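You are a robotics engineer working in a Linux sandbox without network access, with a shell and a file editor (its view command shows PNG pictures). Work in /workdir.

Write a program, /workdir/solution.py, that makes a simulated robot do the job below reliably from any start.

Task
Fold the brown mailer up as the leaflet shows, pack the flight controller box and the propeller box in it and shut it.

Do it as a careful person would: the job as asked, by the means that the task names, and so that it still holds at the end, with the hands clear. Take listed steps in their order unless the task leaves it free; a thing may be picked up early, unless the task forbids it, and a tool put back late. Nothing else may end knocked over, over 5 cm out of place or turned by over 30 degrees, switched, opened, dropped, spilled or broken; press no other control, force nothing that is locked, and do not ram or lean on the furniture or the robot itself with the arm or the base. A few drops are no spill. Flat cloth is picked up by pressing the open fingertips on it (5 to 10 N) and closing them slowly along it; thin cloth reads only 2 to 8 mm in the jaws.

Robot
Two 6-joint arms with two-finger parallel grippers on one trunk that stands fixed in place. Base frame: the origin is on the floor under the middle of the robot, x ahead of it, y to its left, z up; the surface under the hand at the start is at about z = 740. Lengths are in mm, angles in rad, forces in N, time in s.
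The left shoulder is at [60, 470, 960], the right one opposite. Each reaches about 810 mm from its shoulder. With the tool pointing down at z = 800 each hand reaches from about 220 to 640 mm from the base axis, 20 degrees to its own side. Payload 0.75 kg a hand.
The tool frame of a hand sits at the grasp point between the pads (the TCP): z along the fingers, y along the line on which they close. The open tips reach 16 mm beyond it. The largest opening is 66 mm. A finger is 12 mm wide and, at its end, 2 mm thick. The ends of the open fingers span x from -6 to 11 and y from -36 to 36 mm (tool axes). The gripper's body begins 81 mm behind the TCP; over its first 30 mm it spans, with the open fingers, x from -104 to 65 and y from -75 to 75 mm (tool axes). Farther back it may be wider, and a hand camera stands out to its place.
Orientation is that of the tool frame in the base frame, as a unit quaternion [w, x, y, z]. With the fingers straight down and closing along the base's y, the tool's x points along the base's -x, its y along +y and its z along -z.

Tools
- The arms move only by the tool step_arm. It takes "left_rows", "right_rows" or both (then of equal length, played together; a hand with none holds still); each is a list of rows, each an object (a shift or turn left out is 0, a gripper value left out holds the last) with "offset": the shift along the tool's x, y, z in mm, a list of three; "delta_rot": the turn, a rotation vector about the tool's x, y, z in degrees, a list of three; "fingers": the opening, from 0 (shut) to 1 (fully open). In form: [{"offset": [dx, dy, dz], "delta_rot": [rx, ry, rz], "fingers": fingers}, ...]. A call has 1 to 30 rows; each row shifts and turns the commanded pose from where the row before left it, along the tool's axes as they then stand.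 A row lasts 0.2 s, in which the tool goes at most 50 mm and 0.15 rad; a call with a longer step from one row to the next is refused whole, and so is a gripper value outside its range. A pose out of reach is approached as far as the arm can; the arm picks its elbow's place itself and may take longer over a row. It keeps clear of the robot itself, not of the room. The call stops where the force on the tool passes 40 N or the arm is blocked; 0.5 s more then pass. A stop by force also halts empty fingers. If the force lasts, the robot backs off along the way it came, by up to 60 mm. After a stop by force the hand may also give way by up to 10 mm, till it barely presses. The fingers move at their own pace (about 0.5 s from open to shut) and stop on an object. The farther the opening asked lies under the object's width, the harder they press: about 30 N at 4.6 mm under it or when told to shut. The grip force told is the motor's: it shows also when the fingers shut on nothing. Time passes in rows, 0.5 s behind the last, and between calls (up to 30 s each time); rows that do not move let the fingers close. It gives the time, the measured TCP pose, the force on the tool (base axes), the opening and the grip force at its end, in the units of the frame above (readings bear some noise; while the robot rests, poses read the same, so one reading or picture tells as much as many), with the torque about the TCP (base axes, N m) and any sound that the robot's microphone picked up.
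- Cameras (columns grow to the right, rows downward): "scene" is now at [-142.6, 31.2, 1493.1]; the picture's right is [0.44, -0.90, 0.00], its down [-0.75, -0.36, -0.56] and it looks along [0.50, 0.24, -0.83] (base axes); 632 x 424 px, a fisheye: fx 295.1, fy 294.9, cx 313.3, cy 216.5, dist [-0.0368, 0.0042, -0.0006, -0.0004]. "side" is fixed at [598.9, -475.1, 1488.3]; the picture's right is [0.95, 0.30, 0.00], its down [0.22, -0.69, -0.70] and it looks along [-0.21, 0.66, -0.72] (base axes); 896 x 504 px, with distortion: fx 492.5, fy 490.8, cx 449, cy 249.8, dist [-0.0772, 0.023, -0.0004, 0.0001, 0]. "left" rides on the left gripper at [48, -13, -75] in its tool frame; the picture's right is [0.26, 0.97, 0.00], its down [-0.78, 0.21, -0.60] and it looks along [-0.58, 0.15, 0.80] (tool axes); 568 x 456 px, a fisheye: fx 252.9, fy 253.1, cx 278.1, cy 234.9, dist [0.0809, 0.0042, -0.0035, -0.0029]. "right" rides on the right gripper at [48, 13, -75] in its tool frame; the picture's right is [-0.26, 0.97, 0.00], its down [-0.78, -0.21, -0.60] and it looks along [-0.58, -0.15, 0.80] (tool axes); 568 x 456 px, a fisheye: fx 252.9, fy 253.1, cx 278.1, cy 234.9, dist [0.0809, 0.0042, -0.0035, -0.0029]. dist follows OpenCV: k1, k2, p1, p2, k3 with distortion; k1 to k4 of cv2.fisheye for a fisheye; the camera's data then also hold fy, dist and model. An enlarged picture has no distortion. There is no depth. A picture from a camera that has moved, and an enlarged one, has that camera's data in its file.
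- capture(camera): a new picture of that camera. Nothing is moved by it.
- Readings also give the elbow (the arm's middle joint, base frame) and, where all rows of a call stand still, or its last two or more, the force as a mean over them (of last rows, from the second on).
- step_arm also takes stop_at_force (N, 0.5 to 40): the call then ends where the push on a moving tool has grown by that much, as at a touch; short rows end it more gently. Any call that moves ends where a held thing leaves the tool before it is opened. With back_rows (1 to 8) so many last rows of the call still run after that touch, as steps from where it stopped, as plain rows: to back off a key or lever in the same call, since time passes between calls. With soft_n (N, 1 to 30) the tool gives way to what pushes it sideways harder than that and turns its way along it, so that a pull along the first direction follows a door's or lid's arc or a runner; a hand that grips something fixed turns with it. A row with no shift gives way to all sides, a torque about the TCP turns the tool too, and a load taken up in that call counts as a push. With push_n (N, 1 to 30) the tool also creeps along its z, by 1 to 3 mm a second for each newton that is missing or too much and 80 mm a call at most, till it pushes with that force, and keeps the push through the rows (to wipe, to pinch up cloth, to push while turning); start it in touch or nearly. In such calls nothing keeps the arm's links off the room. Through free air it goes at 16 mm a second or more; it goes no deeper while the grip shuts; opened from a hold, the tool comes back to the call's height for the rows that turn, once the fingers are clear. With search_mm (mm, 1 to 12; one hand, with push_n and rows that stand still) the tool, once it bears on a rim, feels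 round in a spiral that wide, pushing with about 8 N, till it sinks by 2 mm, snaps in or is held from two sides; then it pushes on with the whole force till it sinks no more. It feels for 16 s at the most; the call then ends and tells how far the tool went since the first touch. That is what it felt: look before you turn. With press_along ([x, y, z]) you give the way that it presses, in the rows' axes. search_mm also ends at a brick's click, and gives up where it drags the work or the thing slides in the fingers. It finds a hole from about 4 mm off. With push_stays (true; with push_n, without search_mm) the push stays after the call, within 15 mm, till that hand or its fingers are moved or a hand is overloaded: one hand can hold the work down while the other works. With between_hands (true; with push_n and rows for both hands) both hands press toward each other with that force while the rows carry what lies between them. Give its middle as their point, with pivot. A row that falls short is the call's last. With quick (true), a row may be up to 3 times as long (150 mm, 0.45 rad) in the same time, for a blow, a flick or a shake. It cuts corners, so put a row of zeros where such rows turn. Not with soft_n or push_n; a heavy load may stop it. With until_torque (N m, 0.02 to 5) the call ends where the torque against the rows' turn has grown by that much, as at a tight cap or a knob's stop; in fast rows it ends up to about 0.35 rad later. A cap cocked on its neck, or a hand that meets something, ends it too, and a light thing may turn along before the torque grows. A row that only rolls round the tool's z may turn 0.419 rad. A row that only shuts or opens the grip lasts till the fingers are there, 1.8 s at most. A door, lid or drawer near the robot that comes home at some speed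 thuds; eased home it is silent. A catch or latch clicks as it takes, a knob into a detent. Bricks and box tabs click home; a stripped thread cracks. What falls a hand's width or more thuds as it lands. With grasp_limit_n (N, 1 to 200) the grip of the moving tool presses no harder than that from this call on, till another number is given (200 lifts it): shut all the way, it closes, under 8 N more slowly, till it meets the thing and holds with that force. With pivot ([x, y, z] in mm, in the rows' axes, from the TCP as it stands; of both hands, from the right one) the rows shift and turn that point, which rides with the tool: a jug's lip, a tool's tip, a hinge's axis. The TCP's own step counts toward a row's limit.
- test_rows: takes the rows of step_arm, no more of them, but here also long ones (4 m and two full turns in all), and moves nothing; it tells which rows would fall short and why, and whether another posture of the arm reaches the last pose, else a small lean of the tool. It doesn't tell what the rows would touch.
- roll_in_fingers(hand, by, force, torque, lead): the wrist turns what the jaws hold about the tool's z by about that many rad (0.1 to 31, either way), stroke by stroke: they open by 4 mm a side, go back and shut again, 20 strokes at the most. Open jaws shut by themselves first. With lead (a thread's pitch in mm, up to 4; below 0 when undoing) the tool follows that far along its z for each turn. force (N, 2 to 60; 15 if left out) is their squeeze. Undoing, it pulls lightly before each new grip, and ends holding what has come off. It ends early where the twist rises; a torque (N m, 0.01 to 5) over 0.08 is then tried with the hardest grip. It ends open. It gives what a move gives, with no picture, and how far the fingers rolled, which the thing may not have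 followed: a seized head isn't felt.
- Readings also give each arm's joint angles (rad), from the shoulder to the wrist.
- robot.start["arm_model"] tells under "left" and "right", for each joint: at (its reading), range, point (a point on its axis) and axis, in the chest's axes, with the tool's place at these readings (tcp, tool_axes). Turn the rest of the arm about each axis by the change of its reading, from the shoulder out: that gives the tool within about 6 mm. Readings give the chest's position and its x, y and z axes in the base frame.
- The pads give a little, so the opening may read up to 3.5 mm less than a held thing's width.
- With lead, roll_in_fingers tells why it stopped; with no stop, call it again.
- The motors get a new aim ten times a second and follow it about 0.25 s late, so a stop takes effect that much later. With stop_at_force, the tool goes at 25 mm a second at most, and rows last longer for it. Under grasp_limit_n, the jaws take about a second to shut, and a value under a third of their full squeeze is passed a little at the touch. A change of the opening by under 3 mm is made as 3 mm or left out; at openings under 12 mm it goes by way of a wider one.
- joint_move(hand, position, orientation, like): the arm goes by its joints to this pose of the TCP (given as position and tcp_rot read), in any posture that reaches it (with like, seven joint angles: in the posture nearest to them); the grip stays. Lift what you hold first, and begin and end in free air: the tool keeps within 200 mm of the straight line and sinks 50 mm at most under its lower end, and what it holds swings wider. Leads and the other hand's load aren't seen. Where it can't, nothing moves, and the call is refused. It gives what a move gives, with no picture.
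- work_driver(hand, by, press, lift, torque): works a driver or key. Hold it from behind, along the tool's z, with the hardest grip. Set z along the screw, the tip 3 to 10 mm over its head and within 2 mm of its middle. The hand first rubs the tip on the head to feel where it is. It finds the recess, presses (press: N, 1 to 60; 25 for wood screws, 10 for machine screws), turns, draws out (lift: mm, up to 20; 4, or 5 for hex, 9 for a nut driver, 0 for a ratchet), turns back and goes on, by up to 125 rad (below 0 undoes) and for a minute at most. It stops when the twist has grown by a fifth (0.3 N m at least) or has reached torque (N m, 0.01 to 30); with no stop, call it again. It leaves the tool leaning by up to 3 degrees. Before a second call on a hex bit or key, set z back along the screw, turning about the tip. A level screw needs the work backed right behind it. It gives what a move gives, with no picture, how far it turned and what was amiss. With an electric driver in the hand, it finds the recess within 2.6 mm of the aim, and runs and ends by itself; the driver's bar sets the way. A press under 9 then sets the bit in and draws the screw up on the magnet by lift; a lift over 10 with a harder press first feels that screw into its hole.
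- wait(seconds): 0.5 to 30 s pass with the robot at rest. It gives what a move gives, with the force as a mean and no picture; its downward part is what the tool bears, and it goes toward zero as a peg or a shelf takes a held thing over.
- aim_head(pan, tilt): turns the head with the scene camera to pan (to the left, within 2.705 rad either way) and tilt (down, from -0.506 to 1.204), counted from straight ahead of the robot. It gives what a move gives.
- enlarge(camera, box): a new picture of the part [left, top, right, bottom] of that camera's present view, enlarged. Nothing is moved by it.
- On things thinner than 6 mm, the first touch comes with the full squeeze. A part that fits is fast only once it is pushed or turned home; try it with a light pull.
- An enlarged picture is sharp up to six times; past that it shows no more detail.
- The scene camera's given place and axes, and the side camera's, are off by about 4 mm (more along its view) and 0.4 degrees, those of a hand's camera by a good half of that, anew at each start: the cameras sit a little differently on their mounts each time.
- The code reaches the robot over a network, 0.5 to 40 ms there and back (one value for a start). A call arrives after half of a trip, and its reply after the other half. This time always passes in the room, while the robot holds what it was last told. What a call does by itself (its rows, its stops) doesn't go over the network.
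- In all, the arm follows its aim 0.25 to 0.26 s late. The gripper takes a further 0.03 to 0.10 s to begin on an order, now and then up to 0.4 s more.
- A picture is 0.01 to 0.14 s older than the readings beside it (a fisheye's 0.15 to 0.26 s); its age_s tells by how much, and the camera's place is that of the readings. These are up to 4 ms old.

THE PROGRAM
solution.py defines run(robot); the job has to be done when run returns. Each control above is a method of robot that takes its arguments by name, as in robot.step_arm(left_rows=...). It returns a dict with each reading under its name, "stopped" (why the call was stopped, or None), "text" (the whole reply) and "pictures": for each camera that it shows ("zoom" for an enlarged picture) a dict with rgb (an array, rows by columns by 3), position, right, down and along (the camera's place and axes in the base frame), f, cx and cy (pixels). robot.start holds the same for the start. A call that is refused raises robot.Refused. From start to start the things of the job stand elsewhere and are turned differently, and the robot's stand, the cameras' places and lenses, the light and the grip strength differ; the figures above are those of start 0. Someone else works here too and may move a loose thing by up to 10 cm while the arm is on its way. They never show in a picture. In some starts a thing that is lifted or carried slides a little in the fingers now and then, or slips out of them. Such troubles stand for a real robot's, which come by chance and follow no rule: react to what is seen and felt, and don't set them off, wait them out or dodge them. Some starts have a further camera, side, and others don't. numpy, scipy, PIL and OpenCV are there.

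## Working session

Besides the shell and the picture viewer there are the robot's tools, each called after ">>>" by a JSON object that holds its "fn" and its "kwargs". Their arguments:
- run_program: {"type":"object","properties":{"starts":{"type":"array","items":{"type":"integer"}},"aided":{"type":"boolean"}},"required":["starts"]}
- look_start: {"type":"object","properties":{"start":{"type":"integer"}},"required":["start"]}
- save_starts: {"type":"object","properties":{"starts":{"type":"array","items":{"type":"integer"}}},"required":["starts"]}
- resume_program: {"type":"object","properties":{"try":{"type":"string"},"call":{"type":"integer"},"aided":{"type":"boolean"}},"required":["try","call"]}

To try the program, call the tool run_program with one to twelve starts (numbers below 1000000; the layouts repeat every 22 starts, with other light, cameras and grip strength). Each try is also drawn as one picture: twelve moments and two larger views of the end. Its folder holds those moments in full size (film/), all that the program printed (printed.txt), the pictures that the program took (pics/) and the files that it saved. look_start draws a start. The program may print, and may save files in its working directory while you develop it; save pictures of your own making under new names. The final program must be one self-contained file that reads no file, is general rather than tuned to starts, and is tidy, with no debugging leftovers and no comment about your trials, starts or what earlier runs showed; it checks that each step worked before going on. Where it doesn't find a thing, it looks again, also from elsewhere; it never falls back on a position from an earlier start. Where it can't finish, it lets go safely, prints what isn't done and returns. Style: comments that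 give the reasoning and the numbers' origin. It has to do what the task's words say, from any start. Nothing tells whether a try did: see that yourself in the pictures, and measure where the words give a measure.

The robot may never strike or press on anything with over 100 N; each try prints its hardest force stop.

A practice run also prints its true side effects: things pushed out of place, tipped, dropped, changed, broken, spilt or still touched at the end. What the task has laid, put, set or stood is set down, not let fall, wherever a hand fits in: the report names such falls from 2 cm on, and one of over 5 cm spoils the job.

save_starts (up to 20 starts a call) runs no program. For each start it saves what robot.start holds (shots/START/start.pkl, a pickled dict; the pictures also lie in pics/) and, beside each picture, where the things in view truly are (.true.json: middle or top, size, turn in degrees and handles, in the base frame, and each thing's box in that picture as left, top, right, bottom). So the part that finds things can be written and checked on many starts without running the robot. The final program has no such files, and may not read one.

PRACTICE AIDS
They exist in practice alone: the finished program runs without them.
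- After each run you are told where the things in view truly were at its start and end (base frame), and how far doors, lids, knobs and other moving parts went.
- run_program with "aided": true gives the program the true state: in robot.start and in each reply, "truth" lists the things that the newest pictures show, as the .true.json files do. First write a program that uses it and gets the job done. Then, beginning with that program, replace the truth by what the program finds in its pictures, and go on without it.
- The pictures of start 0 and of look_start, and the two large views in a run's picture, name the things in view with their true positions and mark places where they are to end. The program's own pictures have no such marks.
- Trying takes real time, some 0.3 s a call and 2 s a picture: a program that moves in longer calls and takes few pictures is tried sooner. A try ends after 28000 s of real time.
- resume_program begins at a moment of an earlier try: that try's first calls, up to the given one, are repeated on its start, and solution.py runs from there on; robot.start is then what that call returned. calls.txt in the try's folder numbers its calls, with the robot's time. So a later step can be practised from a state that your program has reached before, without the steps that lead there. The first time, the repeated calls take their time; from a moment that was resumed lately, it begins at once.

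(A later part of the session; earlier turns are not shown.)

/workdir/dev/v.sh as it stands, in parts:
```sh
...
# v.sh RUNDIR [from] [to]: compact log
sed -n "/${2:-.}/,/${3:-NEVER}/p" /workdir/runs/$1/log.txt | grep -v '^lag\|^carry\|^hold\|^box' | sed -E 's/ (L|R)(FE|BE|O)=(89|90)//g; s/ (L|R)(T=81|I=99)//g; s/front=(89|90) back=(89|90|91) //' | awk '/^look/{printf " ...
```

```bash
cd /workdir && for k in 6 11 17 10 23 41 33 36 38 42 47 56; do echo "=== $k $(grep -a '^ahead' runs/054_start$k/log.txt) $(grep -ac SHORT runs/054_start$k/log.txt) short; attempts: $(grep -a '^-- [a-z]*ing' runs/054_start$k/log.txt | sort | uniq -c | awk '$1>1' | tr -s ' \n' ' ')"; grep -a "^side view\|^\[before\|^\[over\|^\[opened\|^\[end" runs/054_start$k/log.txt | sed -E 's/ (L|R)(FE|BE|O|T|I)=[0-9]+//g; s/front=(89|90) back=(89|90|91) //; s/, 741.0//; s/\|.*//' | tr '\n' ';'; echo; done
```

```text
=== 6 ahead 11.94 0 short; attempts:  2 -- folding the right ears in 
side view 0.45 -27.55 67.57 head -27.65 42.45;[before] M[371.0, 66.0] y-90.0 t0 LW=97  ;[over] M[365.0, 60.0] y-92.0 t0 back=90 lid=-25 flap=72 LW=97 RW=97  ;[opened] M[368.0, 58.0] y-95.0 t0 lid=74 flap=102 LW=96 RW=95  ;side view 0.46 91.6 69.91 head 55.19 42.09;[end] M[368.0, 58.0] y-95.0 t0 RW=95  ;
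=== 11 ahead 17.72 0 short; attempts:  2 -- folding the right ears in 
side view 0.58 -28.39 65.54 head -25.4 38.09;[before] M[379.0, 65.0] y-91.0 t0 LW=97  ;[over] M[376.0, 62.0] y-91.0 t0 back=90 lid=-24 flap=68 LW=97 RW=97  ;[opened] M[375.0, 66.0] y-95.0 t0 lid=76 flap=100 LW=95 RW=95  ;side view 0.58 90.63 68.63 head 54.69 38.98;[end] M[375.0, 66.0] y-95.0 t0   ;
=== 17 ahead 22 0 short; attempts:  2 -- folding the right ears in 
side view 0.62 -1.8 68.75 head -2.01 64.52;[before] M[370.0, 68.0] y-90.0 t0 LW=97 RW=97  ;[over] M[370.0, 68.0] y-90.0 t0 back=90 flap=70 LW=97 RW=97  ;[opened] M[376.0, 66.0] y-93.0 t0 lid=78 flap=99 LW=95 RW=95  ;side view 0.54 90.85 61.68 head 53.8 12.11;[end] M[376.0, 66.0] y-93.0 t0   ;
=== 10 ahead 8.92 0 short; attempts:  3 -- raising the front wall 
side view 0.6 -21.53 67.92 head -20.93 60.08;[before] M[374.0, 65.0] y-90.0 t0 LW=96  ;[over] M[374.0, 61.0] y-92.0 t0 back=90 lid=-18 flap=77 LW=96 RW=96  ;[opened] M[371.0, 61.0] y-92.0 t0 lid=76 flap=100 LW=96 RW=95  ;side view 0.54 90.31 64.87 head 55.3 38.23;[end] M[371.0, 61.0] y-92.0 t0   ;
=== 23 ahead 9.95 0 short; attempts: 
side view 0.58 -17.79 64.54 head -16.73 46.87;[before] M[372.0, 72.0] y-89.0 t0 LW=97  ;[over] M[370.0, 71.0] y-89.0 t0 back=90 lid=-16 flap=66 LW=97 RW=97  ;[opened] M[372.0, 73.0] y-90.0 t0 lid=77 flap=100 LW=95 RW=95  ;side view 0.43 91.02 73.36 head 53.98 12.44;[end] M[372.0, 73.0] y-90.0 t0   ;
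=== 41 ahead 0.0 0 short; attempts:  2 -- folding the right ears in 
side view 0.52 -18.55 67.02 head -17.61 52.19;[before] M[365.0, 68.0] y-91.0 t0 LW=96 RW=97  ;[over] M[365.0, 67.0] y-91.0 t0 back=90 lid=-16 flap=70 LW=96 RW=97  ;[opened] M[369.0, 67.0] y-94.0 t0 lid=78 flap=100 LW=95 RW=94  ;side view 0.49 90.42 66.58 head 135.9 206.4;[end] M[369.0, 67.0] y-94.0 t0   ;
=== 33 ahead 17.49 0 short; attempts: 
side view 0.62 -28.26 67.1 head -25.81 39.49;[before] M[380.0, 66.0] y-90.0 t0 LW=96  ;[over] M[378.0, 64.0] y-91.0 t0 back=90 lid=-24 flap=70 LW=96 RW=96  ;[opened] M[377.0, 66.0] y-93.0 t0 lid=76 flap=101 LW=96 RW=96  ;side view 0.56 90.49 79.1 head 54.01 12.51;[end] M[377.0, 66.0] y-93.0 t0   ;
=== 36 ahead 3.62 0 short; attempts: 
side view 0.56 -2.87 66.55 head -2.75 62.01;[before] M[371.0, 81.0] y-93.0 t0 LW=97 RW=96  ;[over] M[371.0, 81.0] y-93.0 t0 back=90 flap=68 LW=97 RW=96  ;[opened] M[377.0, 78.0] y-96.0 t0 lid=76 flap=100 LW=95 RW=96  ;side view 0.58 90.43 62.42 head 114.87 197.37;[end] M[377.0, 78.0] y-96.0 t0   ;
=== 38 ahead 0.0 0 short; attempts:  2 -- folding the right ears in 
side view 0.61 -25.99 70.8 head -26.22 60.49;[before] M[376.0, 66.0] y-90.0 t0 LW=98  ;[over] M[371.0, 44.0] y-96.0 t0 back=90 lid=-20 flap=79 LW=98 RW=98  ;[opened] M[375.0, 41.0] y-94.0 t0 lid=77 flap=100 LW=97 RW=97  ;side view 0.58 90.27 75.17 head 53.86 12.09;[end] M[375.0, 41.0] y-94.0 t0 RW=97  ;
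=== 42 ahead 8.48 0 short; attempts:  2 -- raising the back wall 2 -- raising the front wall 
side view 0.61 -23.46 68.73 head -24.17 46.36;[before] M[374.0, 64.0] y-89.0 t0 LW=96  ;[over] M[374.0, 62.0] y-90.0 t0 back=90 lid=-22 flap=71 LW=96 RW=96  ;[opened] M[371.0, 60.0] y-98.0 t0 lid=72 flap=103 LW=96 RW=95  ;side view 0.43 90.8 80.23 head 111.37 189.87;[end] M[371.0, 60.0] y-98.0 t0  ;
=== 47 ahead 13.29 0 short; attempts:  2 -- folding the right ears in 
side view 0.61 -27.71 66.72 head -27.68 42.69;[before] M[371.0, 70.0] y-90.0 t0 LW=96  ;[over] M[362.0, 47.0] y-97.0 t0 back=91 lid=-26 flap=73 LW=96 RW=96  ;[opened] M[361.0, 39.0] y-100.0 t0 lid=73 flap=102 LW=96 RW=96  ;side view 0.6 91.65 64.73 head 39.32 152.53;[end] M[362.0, 39.0] y-100.0 t0 RW=96  ;
=== 56 ahead 11.31 0 short; attempts:  2 -- folding the right ears in 
side view 0.62 -25.29 68.14 head -21.79 42.54;[before] M[371.0, 73.0] y-89.0 t0 LW=96  ;[over] M[370.0, 72.0] y-90.0 t0 back=90 lid=-22 flap=70 LW=96 RW=97  ;[opened] M[371.0, 76.0] y-93.0 t0 lid=76 flap=101 LW=95 RW=96  ;side view 0.52 91.65 73.39 head 53.5 38.53;[end] M[371.0, 76.0] y-93.0 t0   ;
```

```bash
cd /workdir; cp -r src bak/src_run054; wc -l src/*; cat dev/final.sh; cat dev/b.sh; ls runs 2>/dev/null | tail -3; ls
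```

```text
    7 src/_head.txt
   71 src/a_geom.py
  227 src/b_arm.py
   95 src/c_card.py
  334 src/d_eyes.py
   66 src/d_find.py
  238 src/e_work.py
  296 src/f_fold.py
  205 src/f_pack.py
  175 src/g_lid.py
   27 src/z_run.py
 1741 total
#!/bin/bash
# final build: no dev hooks
cd /workdir; (cat src/_head.txt src/[a-z]_*.py) | grep -vE '^\s*(trace\(|check\(|keep\(|D\.)' > solution.py; python3 -m py_compile solution.py && grep -nE 'trace\(|check\(|keep\(|\bD\.' solution.py; wc -l solution.py; date
#!/bin/bash
# dev build: b.sh 'body of run'
cd /workdir; (cat src/[a-y]_*.py dev/h.py; echo; cat ${2:-/dev/null}; echo "WORKER = [c for c in list(globals().values()) if isinstance(c, type) and issubclass(c, Worker)][-1]"; echo "def run(robot):"; echo "    $1") > solution.py; python3 -m py_compile solution.py && date
054_start47
054_start56
054_start6
__pycache__
bak
dev
pics
runs
shots
solution.py
src
start0
view
```

```bash
cd /workdir; cat src/_head.txt src/a_geom.py src/b_arm.py
```

```text
"""Folds a flat roll-end mailer, packs two boxes in it and shuts it.

The steps are the leaflet's: back and front wall up, ears in, side walls rolled over until their tabs
click, the boxes in, flap and wings folded, lid tucked. One hand folds while the other holds the card.
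A model of the blank is fitted to the pictures after every step, and a step that has not worked is
taken again.
"""
import re
from collections import Counter, namedtuple

import numpy as np
import cv2
from scipy.ndimage import gaussian_filter, map_coordinates
from scipy.spatial.transform import Rotation

# ---------------------------------------------------------------------------------------------
# Small geometry helpers. Lengths are in mm; angles that describe the card or a hand's attitude
# are in degrees, joint angles in rad.
# ---------------------------------------------------------------------------------------------
X, Y, Z = np.eye(3)
TABLE = 740.0


class Trouble(Exception):
    """A step did not work and cannot be put right."""


class Snag(Trouble):
    """A step did not work this time. The hands draw back, and it is tried again."""


def vec(*numbers):
    return np.array(numbers, float)


def unit(v):
    return v / np.linalg.norm(v)


def cos(degrees):
    return np.cos(np.radians(degrees))


def sin(degrees):
    return np.sin(np.radians(degrees))


def wrap(degrees):
    return (degrees + 180) % 360 - 180


def blend(at, table):
    """Linear interpolation in a table that maps numbers to tuples."""
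    return tuple(np.interp(at, list(table), column) for column in zip(*table.values()))


def turn(rotvec):
    """Rotation matrix of a rotation vector in rad (Rodrigues)."""
    x, y, z = rotvec
    a = np.sqrt(x * x + y * y + z * z) + 1e-12
    k = np.array([[0, -z, y], [z, 0, -x], [-y, x, 0]]) / a
    return np.eye(3) + np.sin(a) * k + (1 - np.cos(a)) * k @ k


def about(axis, degrees):
    return turn(axis * np.radians(degrees))


def rotvec_of(matrix):
    return Rotation.from_matrix(matrix).as_rotvec()


def attitude(azimuth, lean, spin):
    """Tool axes for a hand whose body leans by `lean` from the vertical toward `azimuth`.
    Before it leans, its fingers point down and its camera lies toward `spin`."""
    upright = about(Z, spin) @ np.diag([1.0, -1.0, -1.0])
    return about(vec(-sin(azimuth), cos(azimuth), 0), lean) @ upright


# ---------------------------------------------------------------------------------------------
# The arms. All poses are those of the point midway between the fingertips.
# ---------------------------------------------------------------------------------------------
TIP = 16.0                                  # fingertips beyond the TCP
OPEN = 66.0                                 # largest opening
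UPPER_ARM, FOREARM, HAND = vec(60, 0, 300), 300.0, 200.0 + TIP   # from robot.start["arm_model"]
# Joints: waist, shoulder, elbow, forearm roll, wrist pitch, wrist spin. The elbow and the wrist
# pitch are kept bent one way, which makes the inverse kinematics unique.
JOINT_RANGE = np.array([[-3.0, 3.0], [-1.8, 1.205], [0.3, 3.08], [-3.0, 3.0], [0.12, 2.17], [-3.02, 3.02]])
# The joints are springs with friction, and they sag. These figures (N m/rad; mrad; mrad per N m
# of gravity torque) come from comparing commanded with read joint angles.
STIFFNESS = vec(58, 330, 180, 40, 110, 10)
DRAG, DRAG_UNDER_LOAD = vec(4.5, 0.3, 5.4, 2, 1.7, 3.8), vec(0, 1.4, 0.5, 0, 0, 0)
SAG = vec(0, 1.6, 1.7, 0, 5.8, 0)
WRIST_X = 226                               # the robot stops a wrist short of its trunk at about x = 218


class Pose:
    """A waypoint: fingertip place, tool axes, opening (None keeps it) and the force to exert."""

    def __init__(self, place, axes, gap=None, force=(0, 0, 0)):
        self.place, self.axes, self.gap = np.array(place, float), axes, gap
        self.force = np.array(force, float)


class Arm:
    """Kinematics of one arm, its calibration, and what it has last been told."""

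    def __init__(self, name, reading):
        self.name, self.side = name, (1 if name == "right" else -1)
        self.shoulder = vec(60, -470 * self.side, 960)
        self.zero = np.zeros(6)             # true joint angles less the read ones
        self.restart(reading)

    def chain(self, q):
        """Fingertip place, tool axes, Jacobian and gravity torques at the joint angles q."""
        waist = turn(Z * self.side * q[0])
        upper = waist @ turn(Y * q[1])
        elbow = self.shoulder + upper @ UPPER_ARM
        fore = upper @ turn(Y * q[2]) @ turn(Z * self.side * q[3])
        wrist = elbow + FOREARM * fore[:, 2]
        axes = fore @ turn(Y * q[4]) @ turn(Z * self.side * q[5])
        tip = wrist + HAND * axes[:, 2]
        spins = np.array([self.side * Z, waist[:, 1], waist[:, 1],
                          self.side * fore[:, 2], fore[:, 1], self.side * axes[:, 2]])
        pivots = np.array([self.shoulder, self.shoulder, elbow, wrist, wrist, wrist])
        jacobian = np.hstack([np.cross(spins, tip - pivots), spins]).T
        lifts = np.cross(spins, Z)
        torque = np.zeros(6)
        for joints, place, weight in ((2, elbow, 4), (3, wrist, 8), (6, wrist + 100 * axes[:, 2], 9)):
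            torque[:joints] += weight * np.sum(lifts * (place - pivots), axis=1)[:joints] / 1000
        return tip, axes, jacobian, torque

    def solve(self, place, axes):
        """Joint angles that give this pose, or None if it is too far off."""
        d = place - HAND * axes[:, 2] - self.shoulder
        upper, crook = np.linalg.norm(UPPER_ARM), np.arctan2(UPPER_ARM[0], UPPER_ARM[2])
        c = (d @ d - upper ** 2 - FOREARM ** 2) / (2 * upper * FOREARM)
        if abs(c) > 1:
            return None
        bend, waist = np.arccos(c), np.arctan2(d[1], d[0])
        shoulder = (np.arctan2(np.hypot(d[0], d[1]), d[2]) - crook
                    - np.arctan2(FOREARM * np.sin(bend), upper + FOREARM * c))
        m = (turn(Z * waist) @ turn(Y * (shoulder + bend + crook))).T @ axes
        return vec(self.side * waist, shoulder, bend + crook, self.side * np.arctan2(m[1, 2], m[0, 2]),
                   np.arccos(np.clip(m[2, 2], -1, 1)), self.side * np.arctan2(m[2, 1], -m[2, 0]))

    def joints_for(self, place, axes, margin=0.0):
        """Joint readings that put the hand truly at this pose, or None if it is out of reach."""
        q = self.solve(place, axes)
        if q is None:
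            return None
        q = q - self.zero
        inside = np.all(q > JOINT_RANGE[:, 0] + margin) and np.all(q < JOINT_RANGE[:, 1] - margin)
        return q if inside else None

    def crowding(self, pose):
        """By how much the wrist is too near the trunk at this pose. The robot judges that by its readings."""
        q = self.joints_for(pose.place, pose.axes)
        tip, axes = self.chain(q)[:2] if q is not None else (pose.place, pose.axes)
        return max(0.0, WRIST_X - (tip - HAND * axes[:, 2])[0])

    def read_pose(self, reading):
        w, x, y, z = reading[self.name + "_tcp_rot"]
        axes = Rotation.from_quat([x, y, z, w]).as_matrix()
        return np.array(reading[self.name + "_position"]) + TIP * axes[:, 2], axes

    def read_joints(self, reading):
        """The joint angles, refined by the pose reading, which is given with more digits."""
        q = np.delete(reading[self.name + "_joint angles"], 2)
        place, axes = self.read_pose(reading)
        tip, tool, jacobian, _ = self.chain(q)
        miss = np.r_[place - tip, 200 * rotvec_of(axes @ tool.T)]
        jacobian = jacobian * vec(1, 1, 1, 200, 200, 200)[:, None]
        return q + np.linalg.solve(jacobian.T @ jacobian + 400 * np.eye(6), jacobian.T @ miss)

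    def true_pose(self, q):
        return self.chain(q + self.zero)[:2]

    def restart(self, reading):
        """Take the hand's present pose as the one that it was told to go to."""
        self.q, self.play, self.force = self.read_joints(reading), np.zeros(6), np.zeros(3)
        self.command = self.read_pose(reading)

    def aim(self):
        """The pose to command so that the soft joints come to rest at self.q and push with self.force."""
        _, _, jacobian, torque = self.chain(self.q)
        lead = (DRAG + DRAG_UNDER_LOAD * np.abs(torque)) * self.play - SAG * torque
        lead = lead + jacobian[:3].T @ self.force / STIFFNESS
        return self.chain(self.q + lead / 1000)[:2]

    def row_to(self, q, force, gap):
        """The row of step_arm that takes the hand on to the joint angles q."""
        # A joint's friction turns round as soon as it is driven 2 mrad the other way.
        drive = q - self.q + self.chain(q)[2][:3].T @ (force - self.force) / STIFFNESS / 1000
        self.q, self.force, self.play = q, force, np.clip(self.play + drive / 0.002, -1, 1)
        (from_place, from_axes), (place, axes) = self.command, self.aim()
        self.command = place, axes
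        shift = place - TIP * axes[:, 2] - from_place + TIP * from_axes[:, 2]
        row = {"offset": (from_axes.T @ shift).tolist(),
               "delta_rot": np.degrees(rotvec_of(from_axes.T @ axes)).tolist()}
        if gap is not None:
            row["fingers"] = float(np.clip(gap / OPEN, 0, 1))
        return row

    def trim(self, reading):
        """In free air, what the hand is off its aim is an error in our record of the command."""
        place, axes = self.read_pose(reading)
        want_place, want_axes = self.chain(self.q)[:2]
        slip = axes @ want_axes.T
        self.command = place + slip @ (self.command[0] - want_place), slip @ self.command[1]
        self.q = self.read_joints(reading)

    def way_to(self, pose, shares):
        """Joint angles along a straight line to the pose. In a large turn the tool's attitude follows
        the joints, so that none of them is wound past its stop."""
        start, start_axes = self.true_pose(self.q)
        end = self.joints_for(pose.place, pose.axes)
        swing = rotvec_of(pose.axes @ start_axes.T)
        way = []
        for share in shares if end is not None else ():
            between = self.q + share * (end - self.q)
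            by_joints = np.abs(end - self.q)[3:].max() > 0.8
            axes = self.true_pose(between)[1] if by_joints else turn(share * swing) @ start_axes
            q = self.joints_for(start + share * (pose.place - start), axes)
            way.append(q if q is not None else between)
        if not way:
            raise Snag(f"the {self.name} hand cannot reach {np.round(pose.place)}")
        return way


class Hands:
    """Moves both arms along waypoints that are given in the base frame."""

    def __init__(self, robot):
        self.robot, self.reading, self.clicks = robot, robot.start, 0
        self.left, self.right = Arm("left", robot.start), Arm("right", robot.start)

    def other(self, arm):
        return self.left if arm is self.right else self.right

    def where(self, arm):
        """The true pose of the hand, from the last reading."""
        return arm.true_pose(arm.read_joints(self.reading))

    def gap(self, arm):
        return self.reading[arm.name + "_finger_gap"]

    def grip(self, arm):
        return self.reading[arm.name + "_finger_force"]

    def wait(self, seconds):
        self.reading = self.robot.wait(seconds=seconds)

    def move(self, paths, step=32.0, trim=(), again=3, **options):
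        """paths maps arms to lists of waypoints, which the arms pass in step with each other; step is
        the travel per row (0.2 s). The arms in trim end in free air."""
        for arm, path in paths.items():     # nothing is to move unless all of it can be done
            for pose in path:
                arm.way_to(pose, [1])
        rows, heading_for = {arm: [] for arm in paths}, []
        for k in range(max(map(len, paths.values()))):
            goals = {arm: path[min(k, len(path) - 1)] for arm, path in paths.items()}
            count = max(self.rows_needed(arm, goal, step) for arm, goal in goals.items())
            shares = np.arange(1, count + 1) / count
            heading_for += [k] * count
            for arm, goal in goals.items():
                before = arm.force
                for share, q in zip(shares, arm.way_to(goal, shares)):
                    rows[arm].append(arm.row_to(q, before + share * (goal.force - before), goal.gap))
        for first in range(0, len(heading_for), 30):    # a call takes 30 rows
            part = {arm.name + "_rows": rows[arm][first:first + 30] for arm in rows}
            try:
                self.reading = self.robot.step_arm(**part, **options)
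            except self.robot.Refused as refusal:
                self.reading = self.reading | {"stopped": str(refusal), "text": ""}
            self.clicks += sum(line.count("click") for line in re.findall(r"heard:.*", self.reading["text"]))
            why = self.reading["stopped"]
            if why:
                # After a stop, both arms are told to stay where they are, so a holding hand goes slack.
                holding = {arm: [Pose(*arm.true_pose(arm.q), force=arm.force)]
                           for arm in (self.left, self.right) if arm not in paths and arm.force.any()}
                self.left.restart(self.reading)
                self.right.restart(self.reading)
                if "left the tool" not in why or not again:
                    raise Snag(why)
                # Card that merely passes between the fingers is taken for a thing that was let slip.
                if holding:
                    self.move(holding)
                k = heading_for[min(first + int(re.search(r"row (\d+)", why)[1]), len(heading_for)) - 1]
                rest = {arm: path[min(k, len(path) - 1):] for arm, path in paths.items()}
                return self.move(rest, step, trim, again - 1, **options)
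        for arm in trim:
            arm.trim(self.reading)

    @staticmethod
    def rows_needed(arm, goal, step):
        """Rows of at most `step` mm, 0.11 rad and 5 N leave room for the lead within a row's limits.
        No joint turns more than 0.2 rad in a row, so that the robot keeps the posture that we reckon with."""
        way = [arm.q] + arm.way_to(goal, np.arange(1, 9) / 8)
        poses = [arm.chain(q)[:2] for q in way]
        need = max(np.linalg.norm(goal.force - arm.force) / 5, 8 * np.abs(np.diff(way, axis=0)).max() / 0.2)
        for (p0, r0), (p1, r1) in zip(poses, poses[1:]):
            need = max(need, 8 * np.linalg.norm(p1 - p0) / step, 8 * np.linalg.norm(rotvec_of(r1 @ r0.T)) / 0.11)
        return max(1, int(np.ceil(need - 0.05)))
```

```bash
cd /workdir; cat src/c_card.py src/d_eyes.py
```

```text
# ---------------------------------------------------------------------------------------------
# The mailer. Its frame has the origin on the table under the middle of the base, x to the right,
# y toward the lid and z up. The outlines were measured in enlarged pictures of the flat blank.
# ---------------------------------------------------------------------------------------------
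CARD = 2.8                                  # thickness; the creases lie in its middle
WALL_Y, EAR_X, SIDE_X, WING_X = 56.5, 90.0, 93.3, 82.3     # creases on the flat blank
LID_Y, FLAP_Y, TOP_X, INNER_X = 119.4, 229.0, 156.4, 163.1
EAR_END, INNER_END, WING_END, FLAP_END = 142.5, 224.0, 136.0, 286.0
HEIGHT = LID_Y - WALL_Y


class Panel:
    """A flat piece of the blank: the panel that it hangs on, its crease and its outline."""

    def __init__(self, parent, crease_at, outward, outline):
        self.parent, self.pivot = parent, vec(*crease_at, CARD / 2)
        self.axis = np.cross(vec(*outward, 0), Z)       # a positive turn folds it up and inward
        self.outline = np.array(outline, float)


def blank():
    def mirrored(half):
        return half + [(-x, y) for x, y in reversed(half)]

    panels = {
        "base": Panel(None, (0, 0), (0, 0), mirrored([(SIDE_X, -WALL_Y), (SIDE_X, WALL_Y)])),
        "front": Panel("base", (0, -WALL_Y), (0, -1), mirrored(
            [(3, -109.9), (7, -112.4), (10, -LID_Y), (EAR_X, -LID_Y), (EAR_X, -WALL_Y)])),
        "back": Panel("base", (0, WALL_Y), (0, 1), mirrored([(EAR_X, WALL_Y), (EAR_X, LID_Y)])),
        "lid": Panel("back", (0, LID_Y), (0, 1), mirrored([(WING_X, LID_Y), (WING_X, FLAP_Y)])),
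        "flap": Panel("lid", (0, FLAP_Y), (0, 1), mirrored(
            [(77.5, FLAP_Y), (77.5, 262), (75.7, 271), (70.5, 279), (62.7, 284), (53.5, FLAP_END)])),
    }
    ear = [(EAR_X, 59.8), (138.5, 59.8), (EAR_END, 64), (EAR_END, 101.7), (117, 115.8), (EAR_X, 117.5)]
    inner = [(INNER_X, 54), (INNER_END, 51.2), (INNER_END, 40), (227.3, 38), (227.3, 20), (INNER_END, 18.5)]
    wing = [(WING_X, 122.5), (92, 124), (102, 129.5), (115, 141), (127, 155), (WING_END, 168.5),
            (WING_END, 203.5), (WING_X, 222.5)]
    for side, s in (("left", -1), ("right", 1)):
        def add(name, parent, x, outline):
            panels[f"{side} {name}"] = Panel(parent, (s * x, 0), (s, 0), [(s * u, v) for u, v in outline])

        add("front ear", "front", EAR_X, [(x, -y) for x, y in ear])
        add("back ear", "back", EAR_X, ear)
        add("outer", "base", SIDE_X, [(SIDE_X, -58), (TOP_X, -58), (TOP_X, 58), (SIDE_X, 58)])
        add("top", side + " outer", TOP_X, [(TOP_X, -54.2), (INNER_X, -54.2), (INNER_X, 54.2), (TOP_X, 54.2)])
        add("inner", side + " top", INNER_X, inner + [(x, -y) for x, y in reversed(inner)])
        add("wing", "lid", WING_X, wing)
    return panels


PANELS = blank()
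CREASES = [name for name in PANELS if name != "base"]


def carried_by(name):
    return [name] + [far for child in CREASES if PANELS[child].parent == name for far in carried_by(child)]


CARRIED = {name: carried_by(name) for name in CREASES}      # the panels that turn with each crease


class Mailer:
    """Where the mailer lies and how far each crease is folded."""

    def __init__(self, x, y, heading, angles=None):
        self.origin, self.heading = vec(x, y, TABLE), heading   # heading: where its x axis points
        self.angles = dict.fromkeys(CREASES, 0.0) | (angles or {})

    @property
    def axes(self):
        return about(Z, self.heading)

    def local(self, place):
        return self.axes.T @ (place - self.origin)

    def pose(self, place, axes, gap=None, force=(0, 0, 0)):
        """A waypoint that is given in the mailer's frame."""
        frame = self.axes
        return Pose(self.origin + frame @ place, frame @ axes, gap, frame @ np.array(force, float))

    def panel_frames(self):
        """For each panel the rotation and shift that take it from the flat blank to the base frame."""
        frames = {"base": (self.axes, self.origin)}
        for name in CREASES:
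            panel = PANELS[name]
            rotation, shift = frames[panel.parent]
            fold = about(panel.axis, self.angles[name])
            frames[name] = rotation @ fold, shift + rotation @ (panel.pivot - fold @ panel.pivot)
        return frames

    def corners(self):
        """Each panel's outline in the base frame."""
        return {name: np.c_[PANELS[name].outline, np.full(len(PANELS[name].outline), CARD / 2)] @ rotation.T + shift
                for name, (rotation, shift) in self.panel_frames().items()}

# ---------------------------------------------------------------------------------------------
# Seeing. The mailer's outline is fitted to the edges in the pictures. While the blank lies flat it
# also serves as a target that calibrates the joints and the cameras' mounts.
# ---------------------------------------------------------------------------------------------
# Spread of the unknowns: per arm six joint zeros and the camera's mount (shift, turn), then the
# head camera's mount. The joint zeros make up the "2 to 6 degrees" of the robot's description.
ARM_SPREAD = np.r_[0.03, 0.01, 0.01, 0.07, 0.03, 0.07, [2.5] * 3, [0.003] * 3]
SETUP_SPREAD = np.r_[ARM_SPREAD, ARM_SPREAD, [5.0] * 3, [0.007] * 3]
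PICTURE_SPREAD = np.r_[[0.3] * 3, [0.001] * 3]          # what is left unexplained in a single picture


class View:
    """A picture with its lens, and the pose that its camera truly had."""

    def __init__(self, picture, arm=None, reading=None):
        self.picture, self.arm = picture, arm
        self.q = arm.read_joints(reading) if arm else None
        self.read_tool = arm.read_pose(reading) if arm else None
        self.rgb = gaussian_filter(picture["rgb"].astype(np.float32), (0.7, 0.7, 0))
        self.warmth = self.rgb[..., 0] - self.rgb[..., 2]      # the card is orange, the room grey
        self.light = self.rgb.mean(axis=2)
        self.columns = slice(24, 30) if arm is None else slice(0, 12) if arm.side < 0 else slice(12, 24)

    def locate(self, setup, slack=np.zeros(6)):
        """Set the camera's pose; returns how it moves (shift, turn) with each unknown of the setup."""
        told = self.picture
        place, axes = np.array(told["position"]), np.array([told["right"], told["down"], told["along"]]).T
        own = setup[self.columns]
        if self.arm is None:
            place, axes, moves = place + own[:3], turn(own[3:]) @ axes, np.eye(6)
        else:
            read_tip, read_tool = self.read_tool
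            tip, tool, jacobian, _ = self.arm.chain(self.q + own[:6])
            place = tip + tool @ (read_tool.T @ (place - read_tip) + own[6:9])
            axes = tool @ turn(own[9:]) @ read_tool.T @ axes
            jacobian[:3] += np.cross(jacobian[3:].T, place - tip).T
            moves = np.hstack([jacobian, np.kron(np.eye(2), tool)])
        self.place, self.axes = place + slack[:3], turn(slack[3:]) @ axes
        return moves

    def project(self, points):
        told = self.picture
        x, y, z = np.moveaxis((points - self.place) @ self.axes, -1, 0)
        if told.get("model") == "fisheye":
            radius = np.hypot(x, y) + 1e-9
            angle = np.arctan2(radius, z)
            scale = angle * np.polyval(np.r_[told["dist"][::-1], 1], angle ** 2) / radius
        else:
            scale = 1 / np.maximum(z, 1e-3)
        return np.stack([told["cx"] + told["f"] * x * scale,
                         told["cy"] + told.get("fy", told["f"]) * y * scale], axis=-1)

    def shows(self, pixels, border=4):
        height, width = self.light.shape
        return np.all((pixels > border) & (pixels < vec(width, height) - 1 - border), axis=-1)

    @staticmethod
    def sample(image, pixels):
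        return map_coordinates(image, [pixels[..., 1], pixels[..., 0]], order=1, mode="nearest")

    def from_above(self, corner, size, step):
        """The colours on a level plane as a map, rows along x and columns along y, from `corner` on."""
        cells = np.indices((int(size[0] / step), int(size[1] / step), 1))[..., 0]
        pixels = self.project(corner + step * np.moveaxis(cells, 0, -1))
        colours = np.dstack([self.sample(self.rgb[..., k], pixels) for k in range(3)])
        return colours * self.shows(pixels, 0)[..., None]


def inside(outline, points, margin=0.0):
    """Which points lie within the outline's convex hull, or up to `margin` outside it."""
    hull = cv2.convexHull(outline.astype(np.float32))[:, 0]
    sides = np.roll(hull, -1, axis=0) - hull
    normals = np.c_[sides[:, 1], -sides[:, 0]] / np.linalg.norm(sides, axis=1)[:, None]
    return (points @ normals.T - np.sum(hull * normals, axis=1)).max(axis=-1) < margin


def rim_points(panel, spacing=5.0):
    """Points along a panel's outline on the flat blank, with the direction out of the panel at each."""
    points, normals = [], []
    corners = panel.outline
    sense = np.sign(cv2.contourArea(corners.astype(np.float32), oriented=True))
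    for a, b in zip(corners, np.roll(corners, -1, axis=0)):
        count = int(np.linalg.norm(b - a) / spacing) if np.linalg.norm(b - a) > 8 else 0
        for share in (np.arange(count) + 0.5) / max(count, 1):
            points.append(vec(*(a + share * (b - a)), CARD / 2))
            normals.append(sense * np.cross(unit(vec(*(b - a), 0)), Z))
    return np.array(points), np.array(normals)


RIMS = {name: rim_points(panel) for name, panel in PANELS.items()}


def depth_of_card(frames, eye, points):
    """For the ray from the eye through each point: at what multiple of that way it first meets card."""
    nearest = np.full(len(points), np.inf)
    for name, (rotation, shift) in frames.items():
        start, rays = (eye - shift) @ rotation, (points - eye) @ rotation
        share = (CARD / 2 - start[2]) / (rays[:, 2] + 1e-12)
        hit = (share > 0) & inside(PANELS[name].outline, start[:2] + share[:, None] * rays[:, :2], 0.3)
        nearest = np.where(hit, np.minimum(nearest, share), nearest)
    return nearest


class Edges:
    """The parts of the mailer's outline that a view should show, and where the picture has them."""

    def __init__(self, mailer, view, names=PANELS):
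        frames = mailer.panel_frames()
        owner, points, outward, across = [], [], [], []
        for name in names:
            rotation, shift = frames[name]
            owner += [name] * len(RIMS[name][0])
            points.append(RIMS[name][0] @ rotation.T + shift)
            outward.append(RIMS[name][1] @ rotation.T)
            across.append(np.tile(rotation[:, 2], (len(points[-1]), 1)))
        points, outward, across = map(np.vstack, (points, outward, across))
        # Of the two corners of a card's edge, the one that lies farther out is its silhouette.
        sight = points - view.place
        distance = np.linalg.norm(sight, axis=1)
        out = np.cross(np.cross(outward, across), sight)
        out *= (np.sign(np.sum(out * outward, axis=1)) / np.linalg.norm(out, axis=1))[:, None]
        points = points + across * np.sign(np.sum(out * across, axis=1))[:, None] * CARD / 2
        # An edge shows if what lies just beyond it is the room, or other card well behind it.
        beyond = (depth_of_card(frames, view.place, points + 2.5 * out) - 1) * distance
        hidden = (depth_of_card(frames, view.place, points - 1.0 * out) - 1) * distance < -12
        pixels = view.project(points)
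        keep = (beyond > 12) & ~hidden & view.shows(pixels)
        self.view, self.owner = view, np.array(owner)[keep]
        self.points, self.pixels, self.on_card = points[keep], pixels[keep], np.isfinite(beyond[keep])
        along = view.project(self.points + np.cross(outward, across)[keep]) - self.pixels
        normals = np.c_[along[:, 1], -along[:, 0]] / np.linalg.norm(along, axis=1)[:, None]
        outwards = np.sum(normals * (view.project(self.points + out[keep]) - self.pixels), axis=1)
        self.normals, self.scale = normals * np.sign(outwards)[:, None], np.abs(outwards)   # px per mm

    def contrast(self, reach):
        """Edge strength across each edge point, every half pixel up to `reach` pixels either way, and
        whether the robot, which is nearly black, is in the way there."""
        steps = np.arange(-reach - 3, reach + 3.01, 0.5)
        probes = self.pixels[:, None] + steps[None, :, None] * self.normals[:, None]
        warmth, light = View.sample(self.view.warmth, probes), View.sample(self.view.light, probes)
        strength = warmth[:, 4:-8] - warmth[:, 8:-4]
        strength[self.on_card] = 1.5 * np.abs(light[:, 4:-8] - light[:, 8:-4])[self.on_card]
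        dark = np.minimum(light[:, 12:], light[:, :-12]) < 45
        return steps[6:-6], strength * ~dark, dark

    def search(self, reach_mm):
        """The offset in pixels of the best edge near each point, and whether there is one."""
        reach = np.clip(reach_mm * self.scale, 2.5, 40)
        steps, strength, _ = self.contrast(int(np.ceil(reach.max(initial=3))))
        nearness = np.maximum(0, 1 - 0.35 * (steps / reach[:, None]) ** 2) * (np.abs(steps) <= reach[:, None])
        rows, best = np.arange(len(reach)), np.clip(np.argmax(strength * nearness, axis=1), 1, len(steps) - 2)
        before, peak, after = (strength[rows, best + k] for k in (-1, 0, 1))
        fine = np.clip((before - after) / np.minimum(before - 2 * peak + after, -1e-6), -2, 2) / 4
        return steps[best] + fine, (peak > 9) & (peak >= before) & (peak >= after)


def fit(mailer, views, setup, setup_weight, spread, reaches):
    """Least-squares fit of the mailer, and of the setup if its weight (inverse covariance) is given, to
    the edges in the views. spread is how far off each of x, y, heading and the creases may be at first.
    Returns the mailer, the setup, its new weight and the share of the outline that was found."""
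    start = np.r_[setup, mailer.origin[:2], mailer.heading, [mailer.angles[c] for c in CREASES],
                  np.zeros(6 * len(views))]
    first_slack = len(start) - 6 * len(views)
    prior = np.diag(np.r_[np.full(30, 1e-7), spread, np.tile(PICTURE_SPREAD, len(views))] ** -2.0)
    if setup_weight is not None:
        prior[:30, :30] = setup_weight
    state = start.copy()
    for reach in reaches:
        mailer = Mailer(*state[30:33], dict(zip(CREASES, state[33:first_slack])))
        frames, blocks, offsets, widths, tally = mailer.panel_frames(), [], [], [], []
        for k, view in enumerate(views):
            slack = slice(first_slack + 6 * k, first_slack + 6 * k + 6)
            moves = view.locate(state[:30], state[slack])
            edges = Edges(mailer, view)
            offset, found = edges.search(reach)
            # pull: how the edge moves across itself in the picture as its point moves in space
            pull = np.stack([np.sum((view.project(edges.points + 0.1 * axis) - edges.pixels) * edges.normals, axis=1)
                             for axis in (X, Y, Z)], axis=1) / 0.1
            block = np.zeros((len(pull), len(state)))
            block[:, slack] = -np.hstack([pull, np.cross(edges.points - view.place, pull)])
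            block[:, view.columns] = block[:, slack] @ moves
            block[:, 30:32] = pull[:, :2]
            block[:, 32] = np.radians(np.cross(edges.points - mailer.origin, pull)[:, 2])
            for column, crease in enumerate(CREASES, 33):
                rotation, shift = frames[crease]
                lever = edges.points - (rotation @ PANELS[crease].pivot + shift)
                swing = np.radians(np.cross(lever, pull) @ (rotation @ PANELS[crease].axis))
                block[:, column] = swing * np.isin(edges.owner, CARRIED[crease])
            blocks.append(block[found])
            offsets.append(offset[found])
            widths.append(np.maximum(0.6, reach * edges.scale[found] / 5))
            clear = ~edges.contrast(1)[2].any(axis=1) & ~edges.on_card
            tally.append((found & (np.abs(offset) < 1 + edges.scale))[clear])
        block, offset, width = np.vstack(blocks), np.concatenate(offsets), np.concatenate(widths)
        change = np.zeros(len(state))
        for _ in range(6):                  # Cauchy weights keep false edges from pulling
            weight = 1 / (width ** 2 + (offset - block @ change) ** 2) / 2
            normal = prior + (block.T * weight) @ block
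            change = np.linalg.solve(normal, prior @ (start - state) + block.T @ (weight * offset))
        state = state + change
    mailer = Mailer(*state[30:33], dict(zip(CREASES, state[33:first_slack])))
    tally = np.concatenate(tally)
    return mailer, state[:30], np.linalg.inv(np.linalg.inv(normal)[:30, :30]), tally.sum() / (len(tally) + 10)


MAP_CORNER, MAP_SIZE, MAP_STEP = vec(-150, -450, TABLE + CARD), (1150, 1250), 4.0


def warmth_map(view):
    """How orange the table looks from above, whatever the brightness, and where it is in sight."""
    colours = view.from_above(MAP_CORNER, MAP_SIZE, MAP_STEP)
    return (colours[..., 0] - colours[..., 2]) / (colours.sum(axis=2) + 30), colours.mean(axis=2) > 45


def spot(mailer, view, shades, headings):
    """A first guess at the mailer's place: where its silhouette best covers what is card-coloured."""
    (warmth, seen), (grey, orange), half = warmth_map(view), shades, 80
    card = (np.clip(2 * (warmth - grey) / (orange - grey) - 1, -1, 1) * seen).astype(np.float32)
    best = (-np.inf, None)
    for heading in headings:
        shape = np.zeros((2 * half + 1, 2 * half + 1), np.uint8)
        for corners in Mailer(*mailer.origin[:2], heading, mailer.angles).corners().values():
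            rays = corners - view.place
            cells = (view.place + rays * (MAP_CORNER[2] - view.place[2]) / rays[:, 2:] - mailer.origin) / MAP_STEP + half
            cv2.fillPoly(shape, [np.round(cells[:, 1::-1]).astype(np.int32)], 1)
        pattern = 2.0 * shape - cv2.dilate(shape, np.ones((13, 13)))
        score = cv2.matchTemplate(card, pattern.astype(np.float32), cv2.TM_CCORR)
        if score.max() > best[0]:
            cell = np.array(np.unravel_index(score.argmax(), score.shape))
            best = score.max(), Mailer(*(MAP_CORNER[:2] + MAP_STEP * (cell + half)), heading, mailer.angles)
    return best[1]


def scan(mailer, view, crease, angles):
    """Of these angles of one crease, the one at which the picture best shows the edges that go with it."""
    scores = []
    for angle in angles:
        edges = Edges(Mailer(*mailer.origin[:2], mailer.heading, mailer.angles | {crease: angle}), view)
        _, strength, dark = edges.contrast(2)
        scores.append(np.sum((np.minimum(strength.max(axis=1), 30) - 12) * ~dark.any(axis=1)))
    return angles[int(np.argmax(scores))]


class Eyes:
    """Takes pictures and keeps the calibration and the estimate of the mailer up to date."""

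    def __init__(self, hands):
        self.hands, self.robot = hands, hands.robot
        self.setup, self.weight = np.zeros(30), np.diag(SETUP_SPREAD ** -2.0)
        self.mailer = self.shades = None
        self.fixed = set()                  # the creases that can no longer move
        # The head stays turned this way, so that its camera's error stays the same.
        self.robot.aim_head(pan=0.2, tilt=0.95)
        hands.wait(1)
        self.wide = View(self.robot.capture(camera="scene")["pictures"]["scene"])

    def head_view(self, place, half):
        """An enlarged picture that reaches `half` mm to each side of a place."""
        self.wide.locate(self.setup)
        middle = self.wide.project(place)
        reach = half * self.wide.picture["f"] / np.linalg.norm(place - self.wide.place)
        size = self.wide.light.shape[::-1]
        box = np.r_[np.clip(middle - reach, 0, size), np.clip(middle + reach, 0, size)]
        view = View(self.robot.enlarge(camera="scene", box=[int(k) for k in box])["pictures"]["zoom"])
        view.locate(self.setup)
        return view

    def hand_view(self, arm):
        view = View(self.robot.capture(camera=arm.name)["pictures"][arm.name], arm, self.hands.reading)
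        view.locate(self.setup)
        return view

    def find_blank(self):
        """Look for the flat blank all over the work area. Returns whether its outline was seen."""
        view = self.head_view(vec(400, 150, TABLE), 370)
        # The light may have any cast, so the table's and the card's colour are taken from the work area.
        warmth, seen = (image[95:190, 60:250] for image in warmth_map(view))
        self.shades = np.percentile(warmth[seen], [25, 93])
        guess = spot(Mailer(370, 150, 0), view, self.shades, range(-180, 180, 3))
        self.mailer, _, _, share = fit(guess, [view], self.setup, self.weight,
                                       np.r_[20, 20, 5, np.full(len(CREASES), 0.01)], (12, 8, 5, 3, 2))
        self.mailer.angles = dict.fromkeys(CREASES, 0.0)
        return share > 0.35

    def calibrate(self, views):
        """Learn the setup from views of the flat blank. Returns whether they agreed with each other."""
        mailer, setup, weight, share = fit(self.mailer, views, self.setup, self.weight,
                                           np.r_[8, 8, 2, np.full(len(CREASES), 0.01)],
                                           (25, 16, 10, 6, 4, 2.5, 2))
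        trace("calibrate", share, mailer.origin, mailer.heading, setup[:6] * 1e3, setup[12:18] * 1e3)
        if share > 0.55:
            self.mailer, self.setup, self.weight = Mailer(*mailer.origin[:2], mailer.heading), setup, weight
            self.hands.left.zero, self.hands.right.zero = setup[:6], setup[12:18]
        return share > 0.55

    def look(self, expected=None, view=None, within=180):
        """See where the mailer lies now, for it may have slid or been moved, and how far the creases
        that have just been worked on are from the angles expected of them: `within` so many degrees."""
        expected = expected or {}
        known = self.mailer
        guess = Mailer(*known.origin[:2], known.heading, known.angles | expected)
        middle, half = (vec(0, 70, 0), 320) if guess.angles["back"] < 20 else (vec(0, 20, 60), 250)
        view = view or self.head_view(known.origin + known.axes @ middle, half)
        angles = np.arange(-45.5, 125, 4)
        loose = {c: angles[abs(angles - expected[c]) < within] for c in expected}
        mailer, share = self.match(guess, view, loose)
        if share < 0.5 and expected:        # the step may have had no effect
            mailer, share = max((mailer, share), self.match(known, view, loose), key=lambda result: result[1])
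        trace("look", share, mailer.origin[:2], mailer.heading, ' '.join(f'{ab(c)}={a:.0f}' for c, a in mailer.angles.items() if abs(a) > 2.5), D.told())
        if share < 0.35:
            raise Snag("the mailer is not seen")
        self.mailer = mailer

    def match(self, guess, view, loose):
        """The best fit near the guess or anywhere else."""
        placed = spot(guess, view, self.shades, guess.heading + np.arange(-45, 46, 3))
        return max((self.refine(mailer, view, loose) for mailer in (guess, placed)), key=lambda result: result[1])

    def refine(self, guess, view, loose):
        """The fit near the guess, with the share of the outline that bears it out. loose maps creases to the
        angles that they may have; creases that were never worked stay flat."""
        slack = [15 if c in loose else 4 if guess.angles[c] and c not in self.fixed else 1e-6 for c in CREASES]
        rough = fit(guess, [view], self.setup, None, np.r_[20, 20, 5, np.full(len(CREASES), 1e-6)], (12, 8, 5))[0]
        mailer = Mailer(*rough.origin[:2], rough.heading, guess.angles)
        for crease, angles in loose.items():
            mailer.angles[crease] = scan(mailer, view, crease, angles)
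        mailer, _, _, share = fit(mailer, [view], self.setup, None, np.r_[20, 20, 5, slack], (5, 3, 2))
        mailer.angles = {c: a if guess.angles[c] or c in loose else 0.0 for c, a in mailer.angles.items()}
        return mailer, share

    def fix(self, angles):
        self.mailer.angles |= angles
        self.fixed |= set(angles)
```

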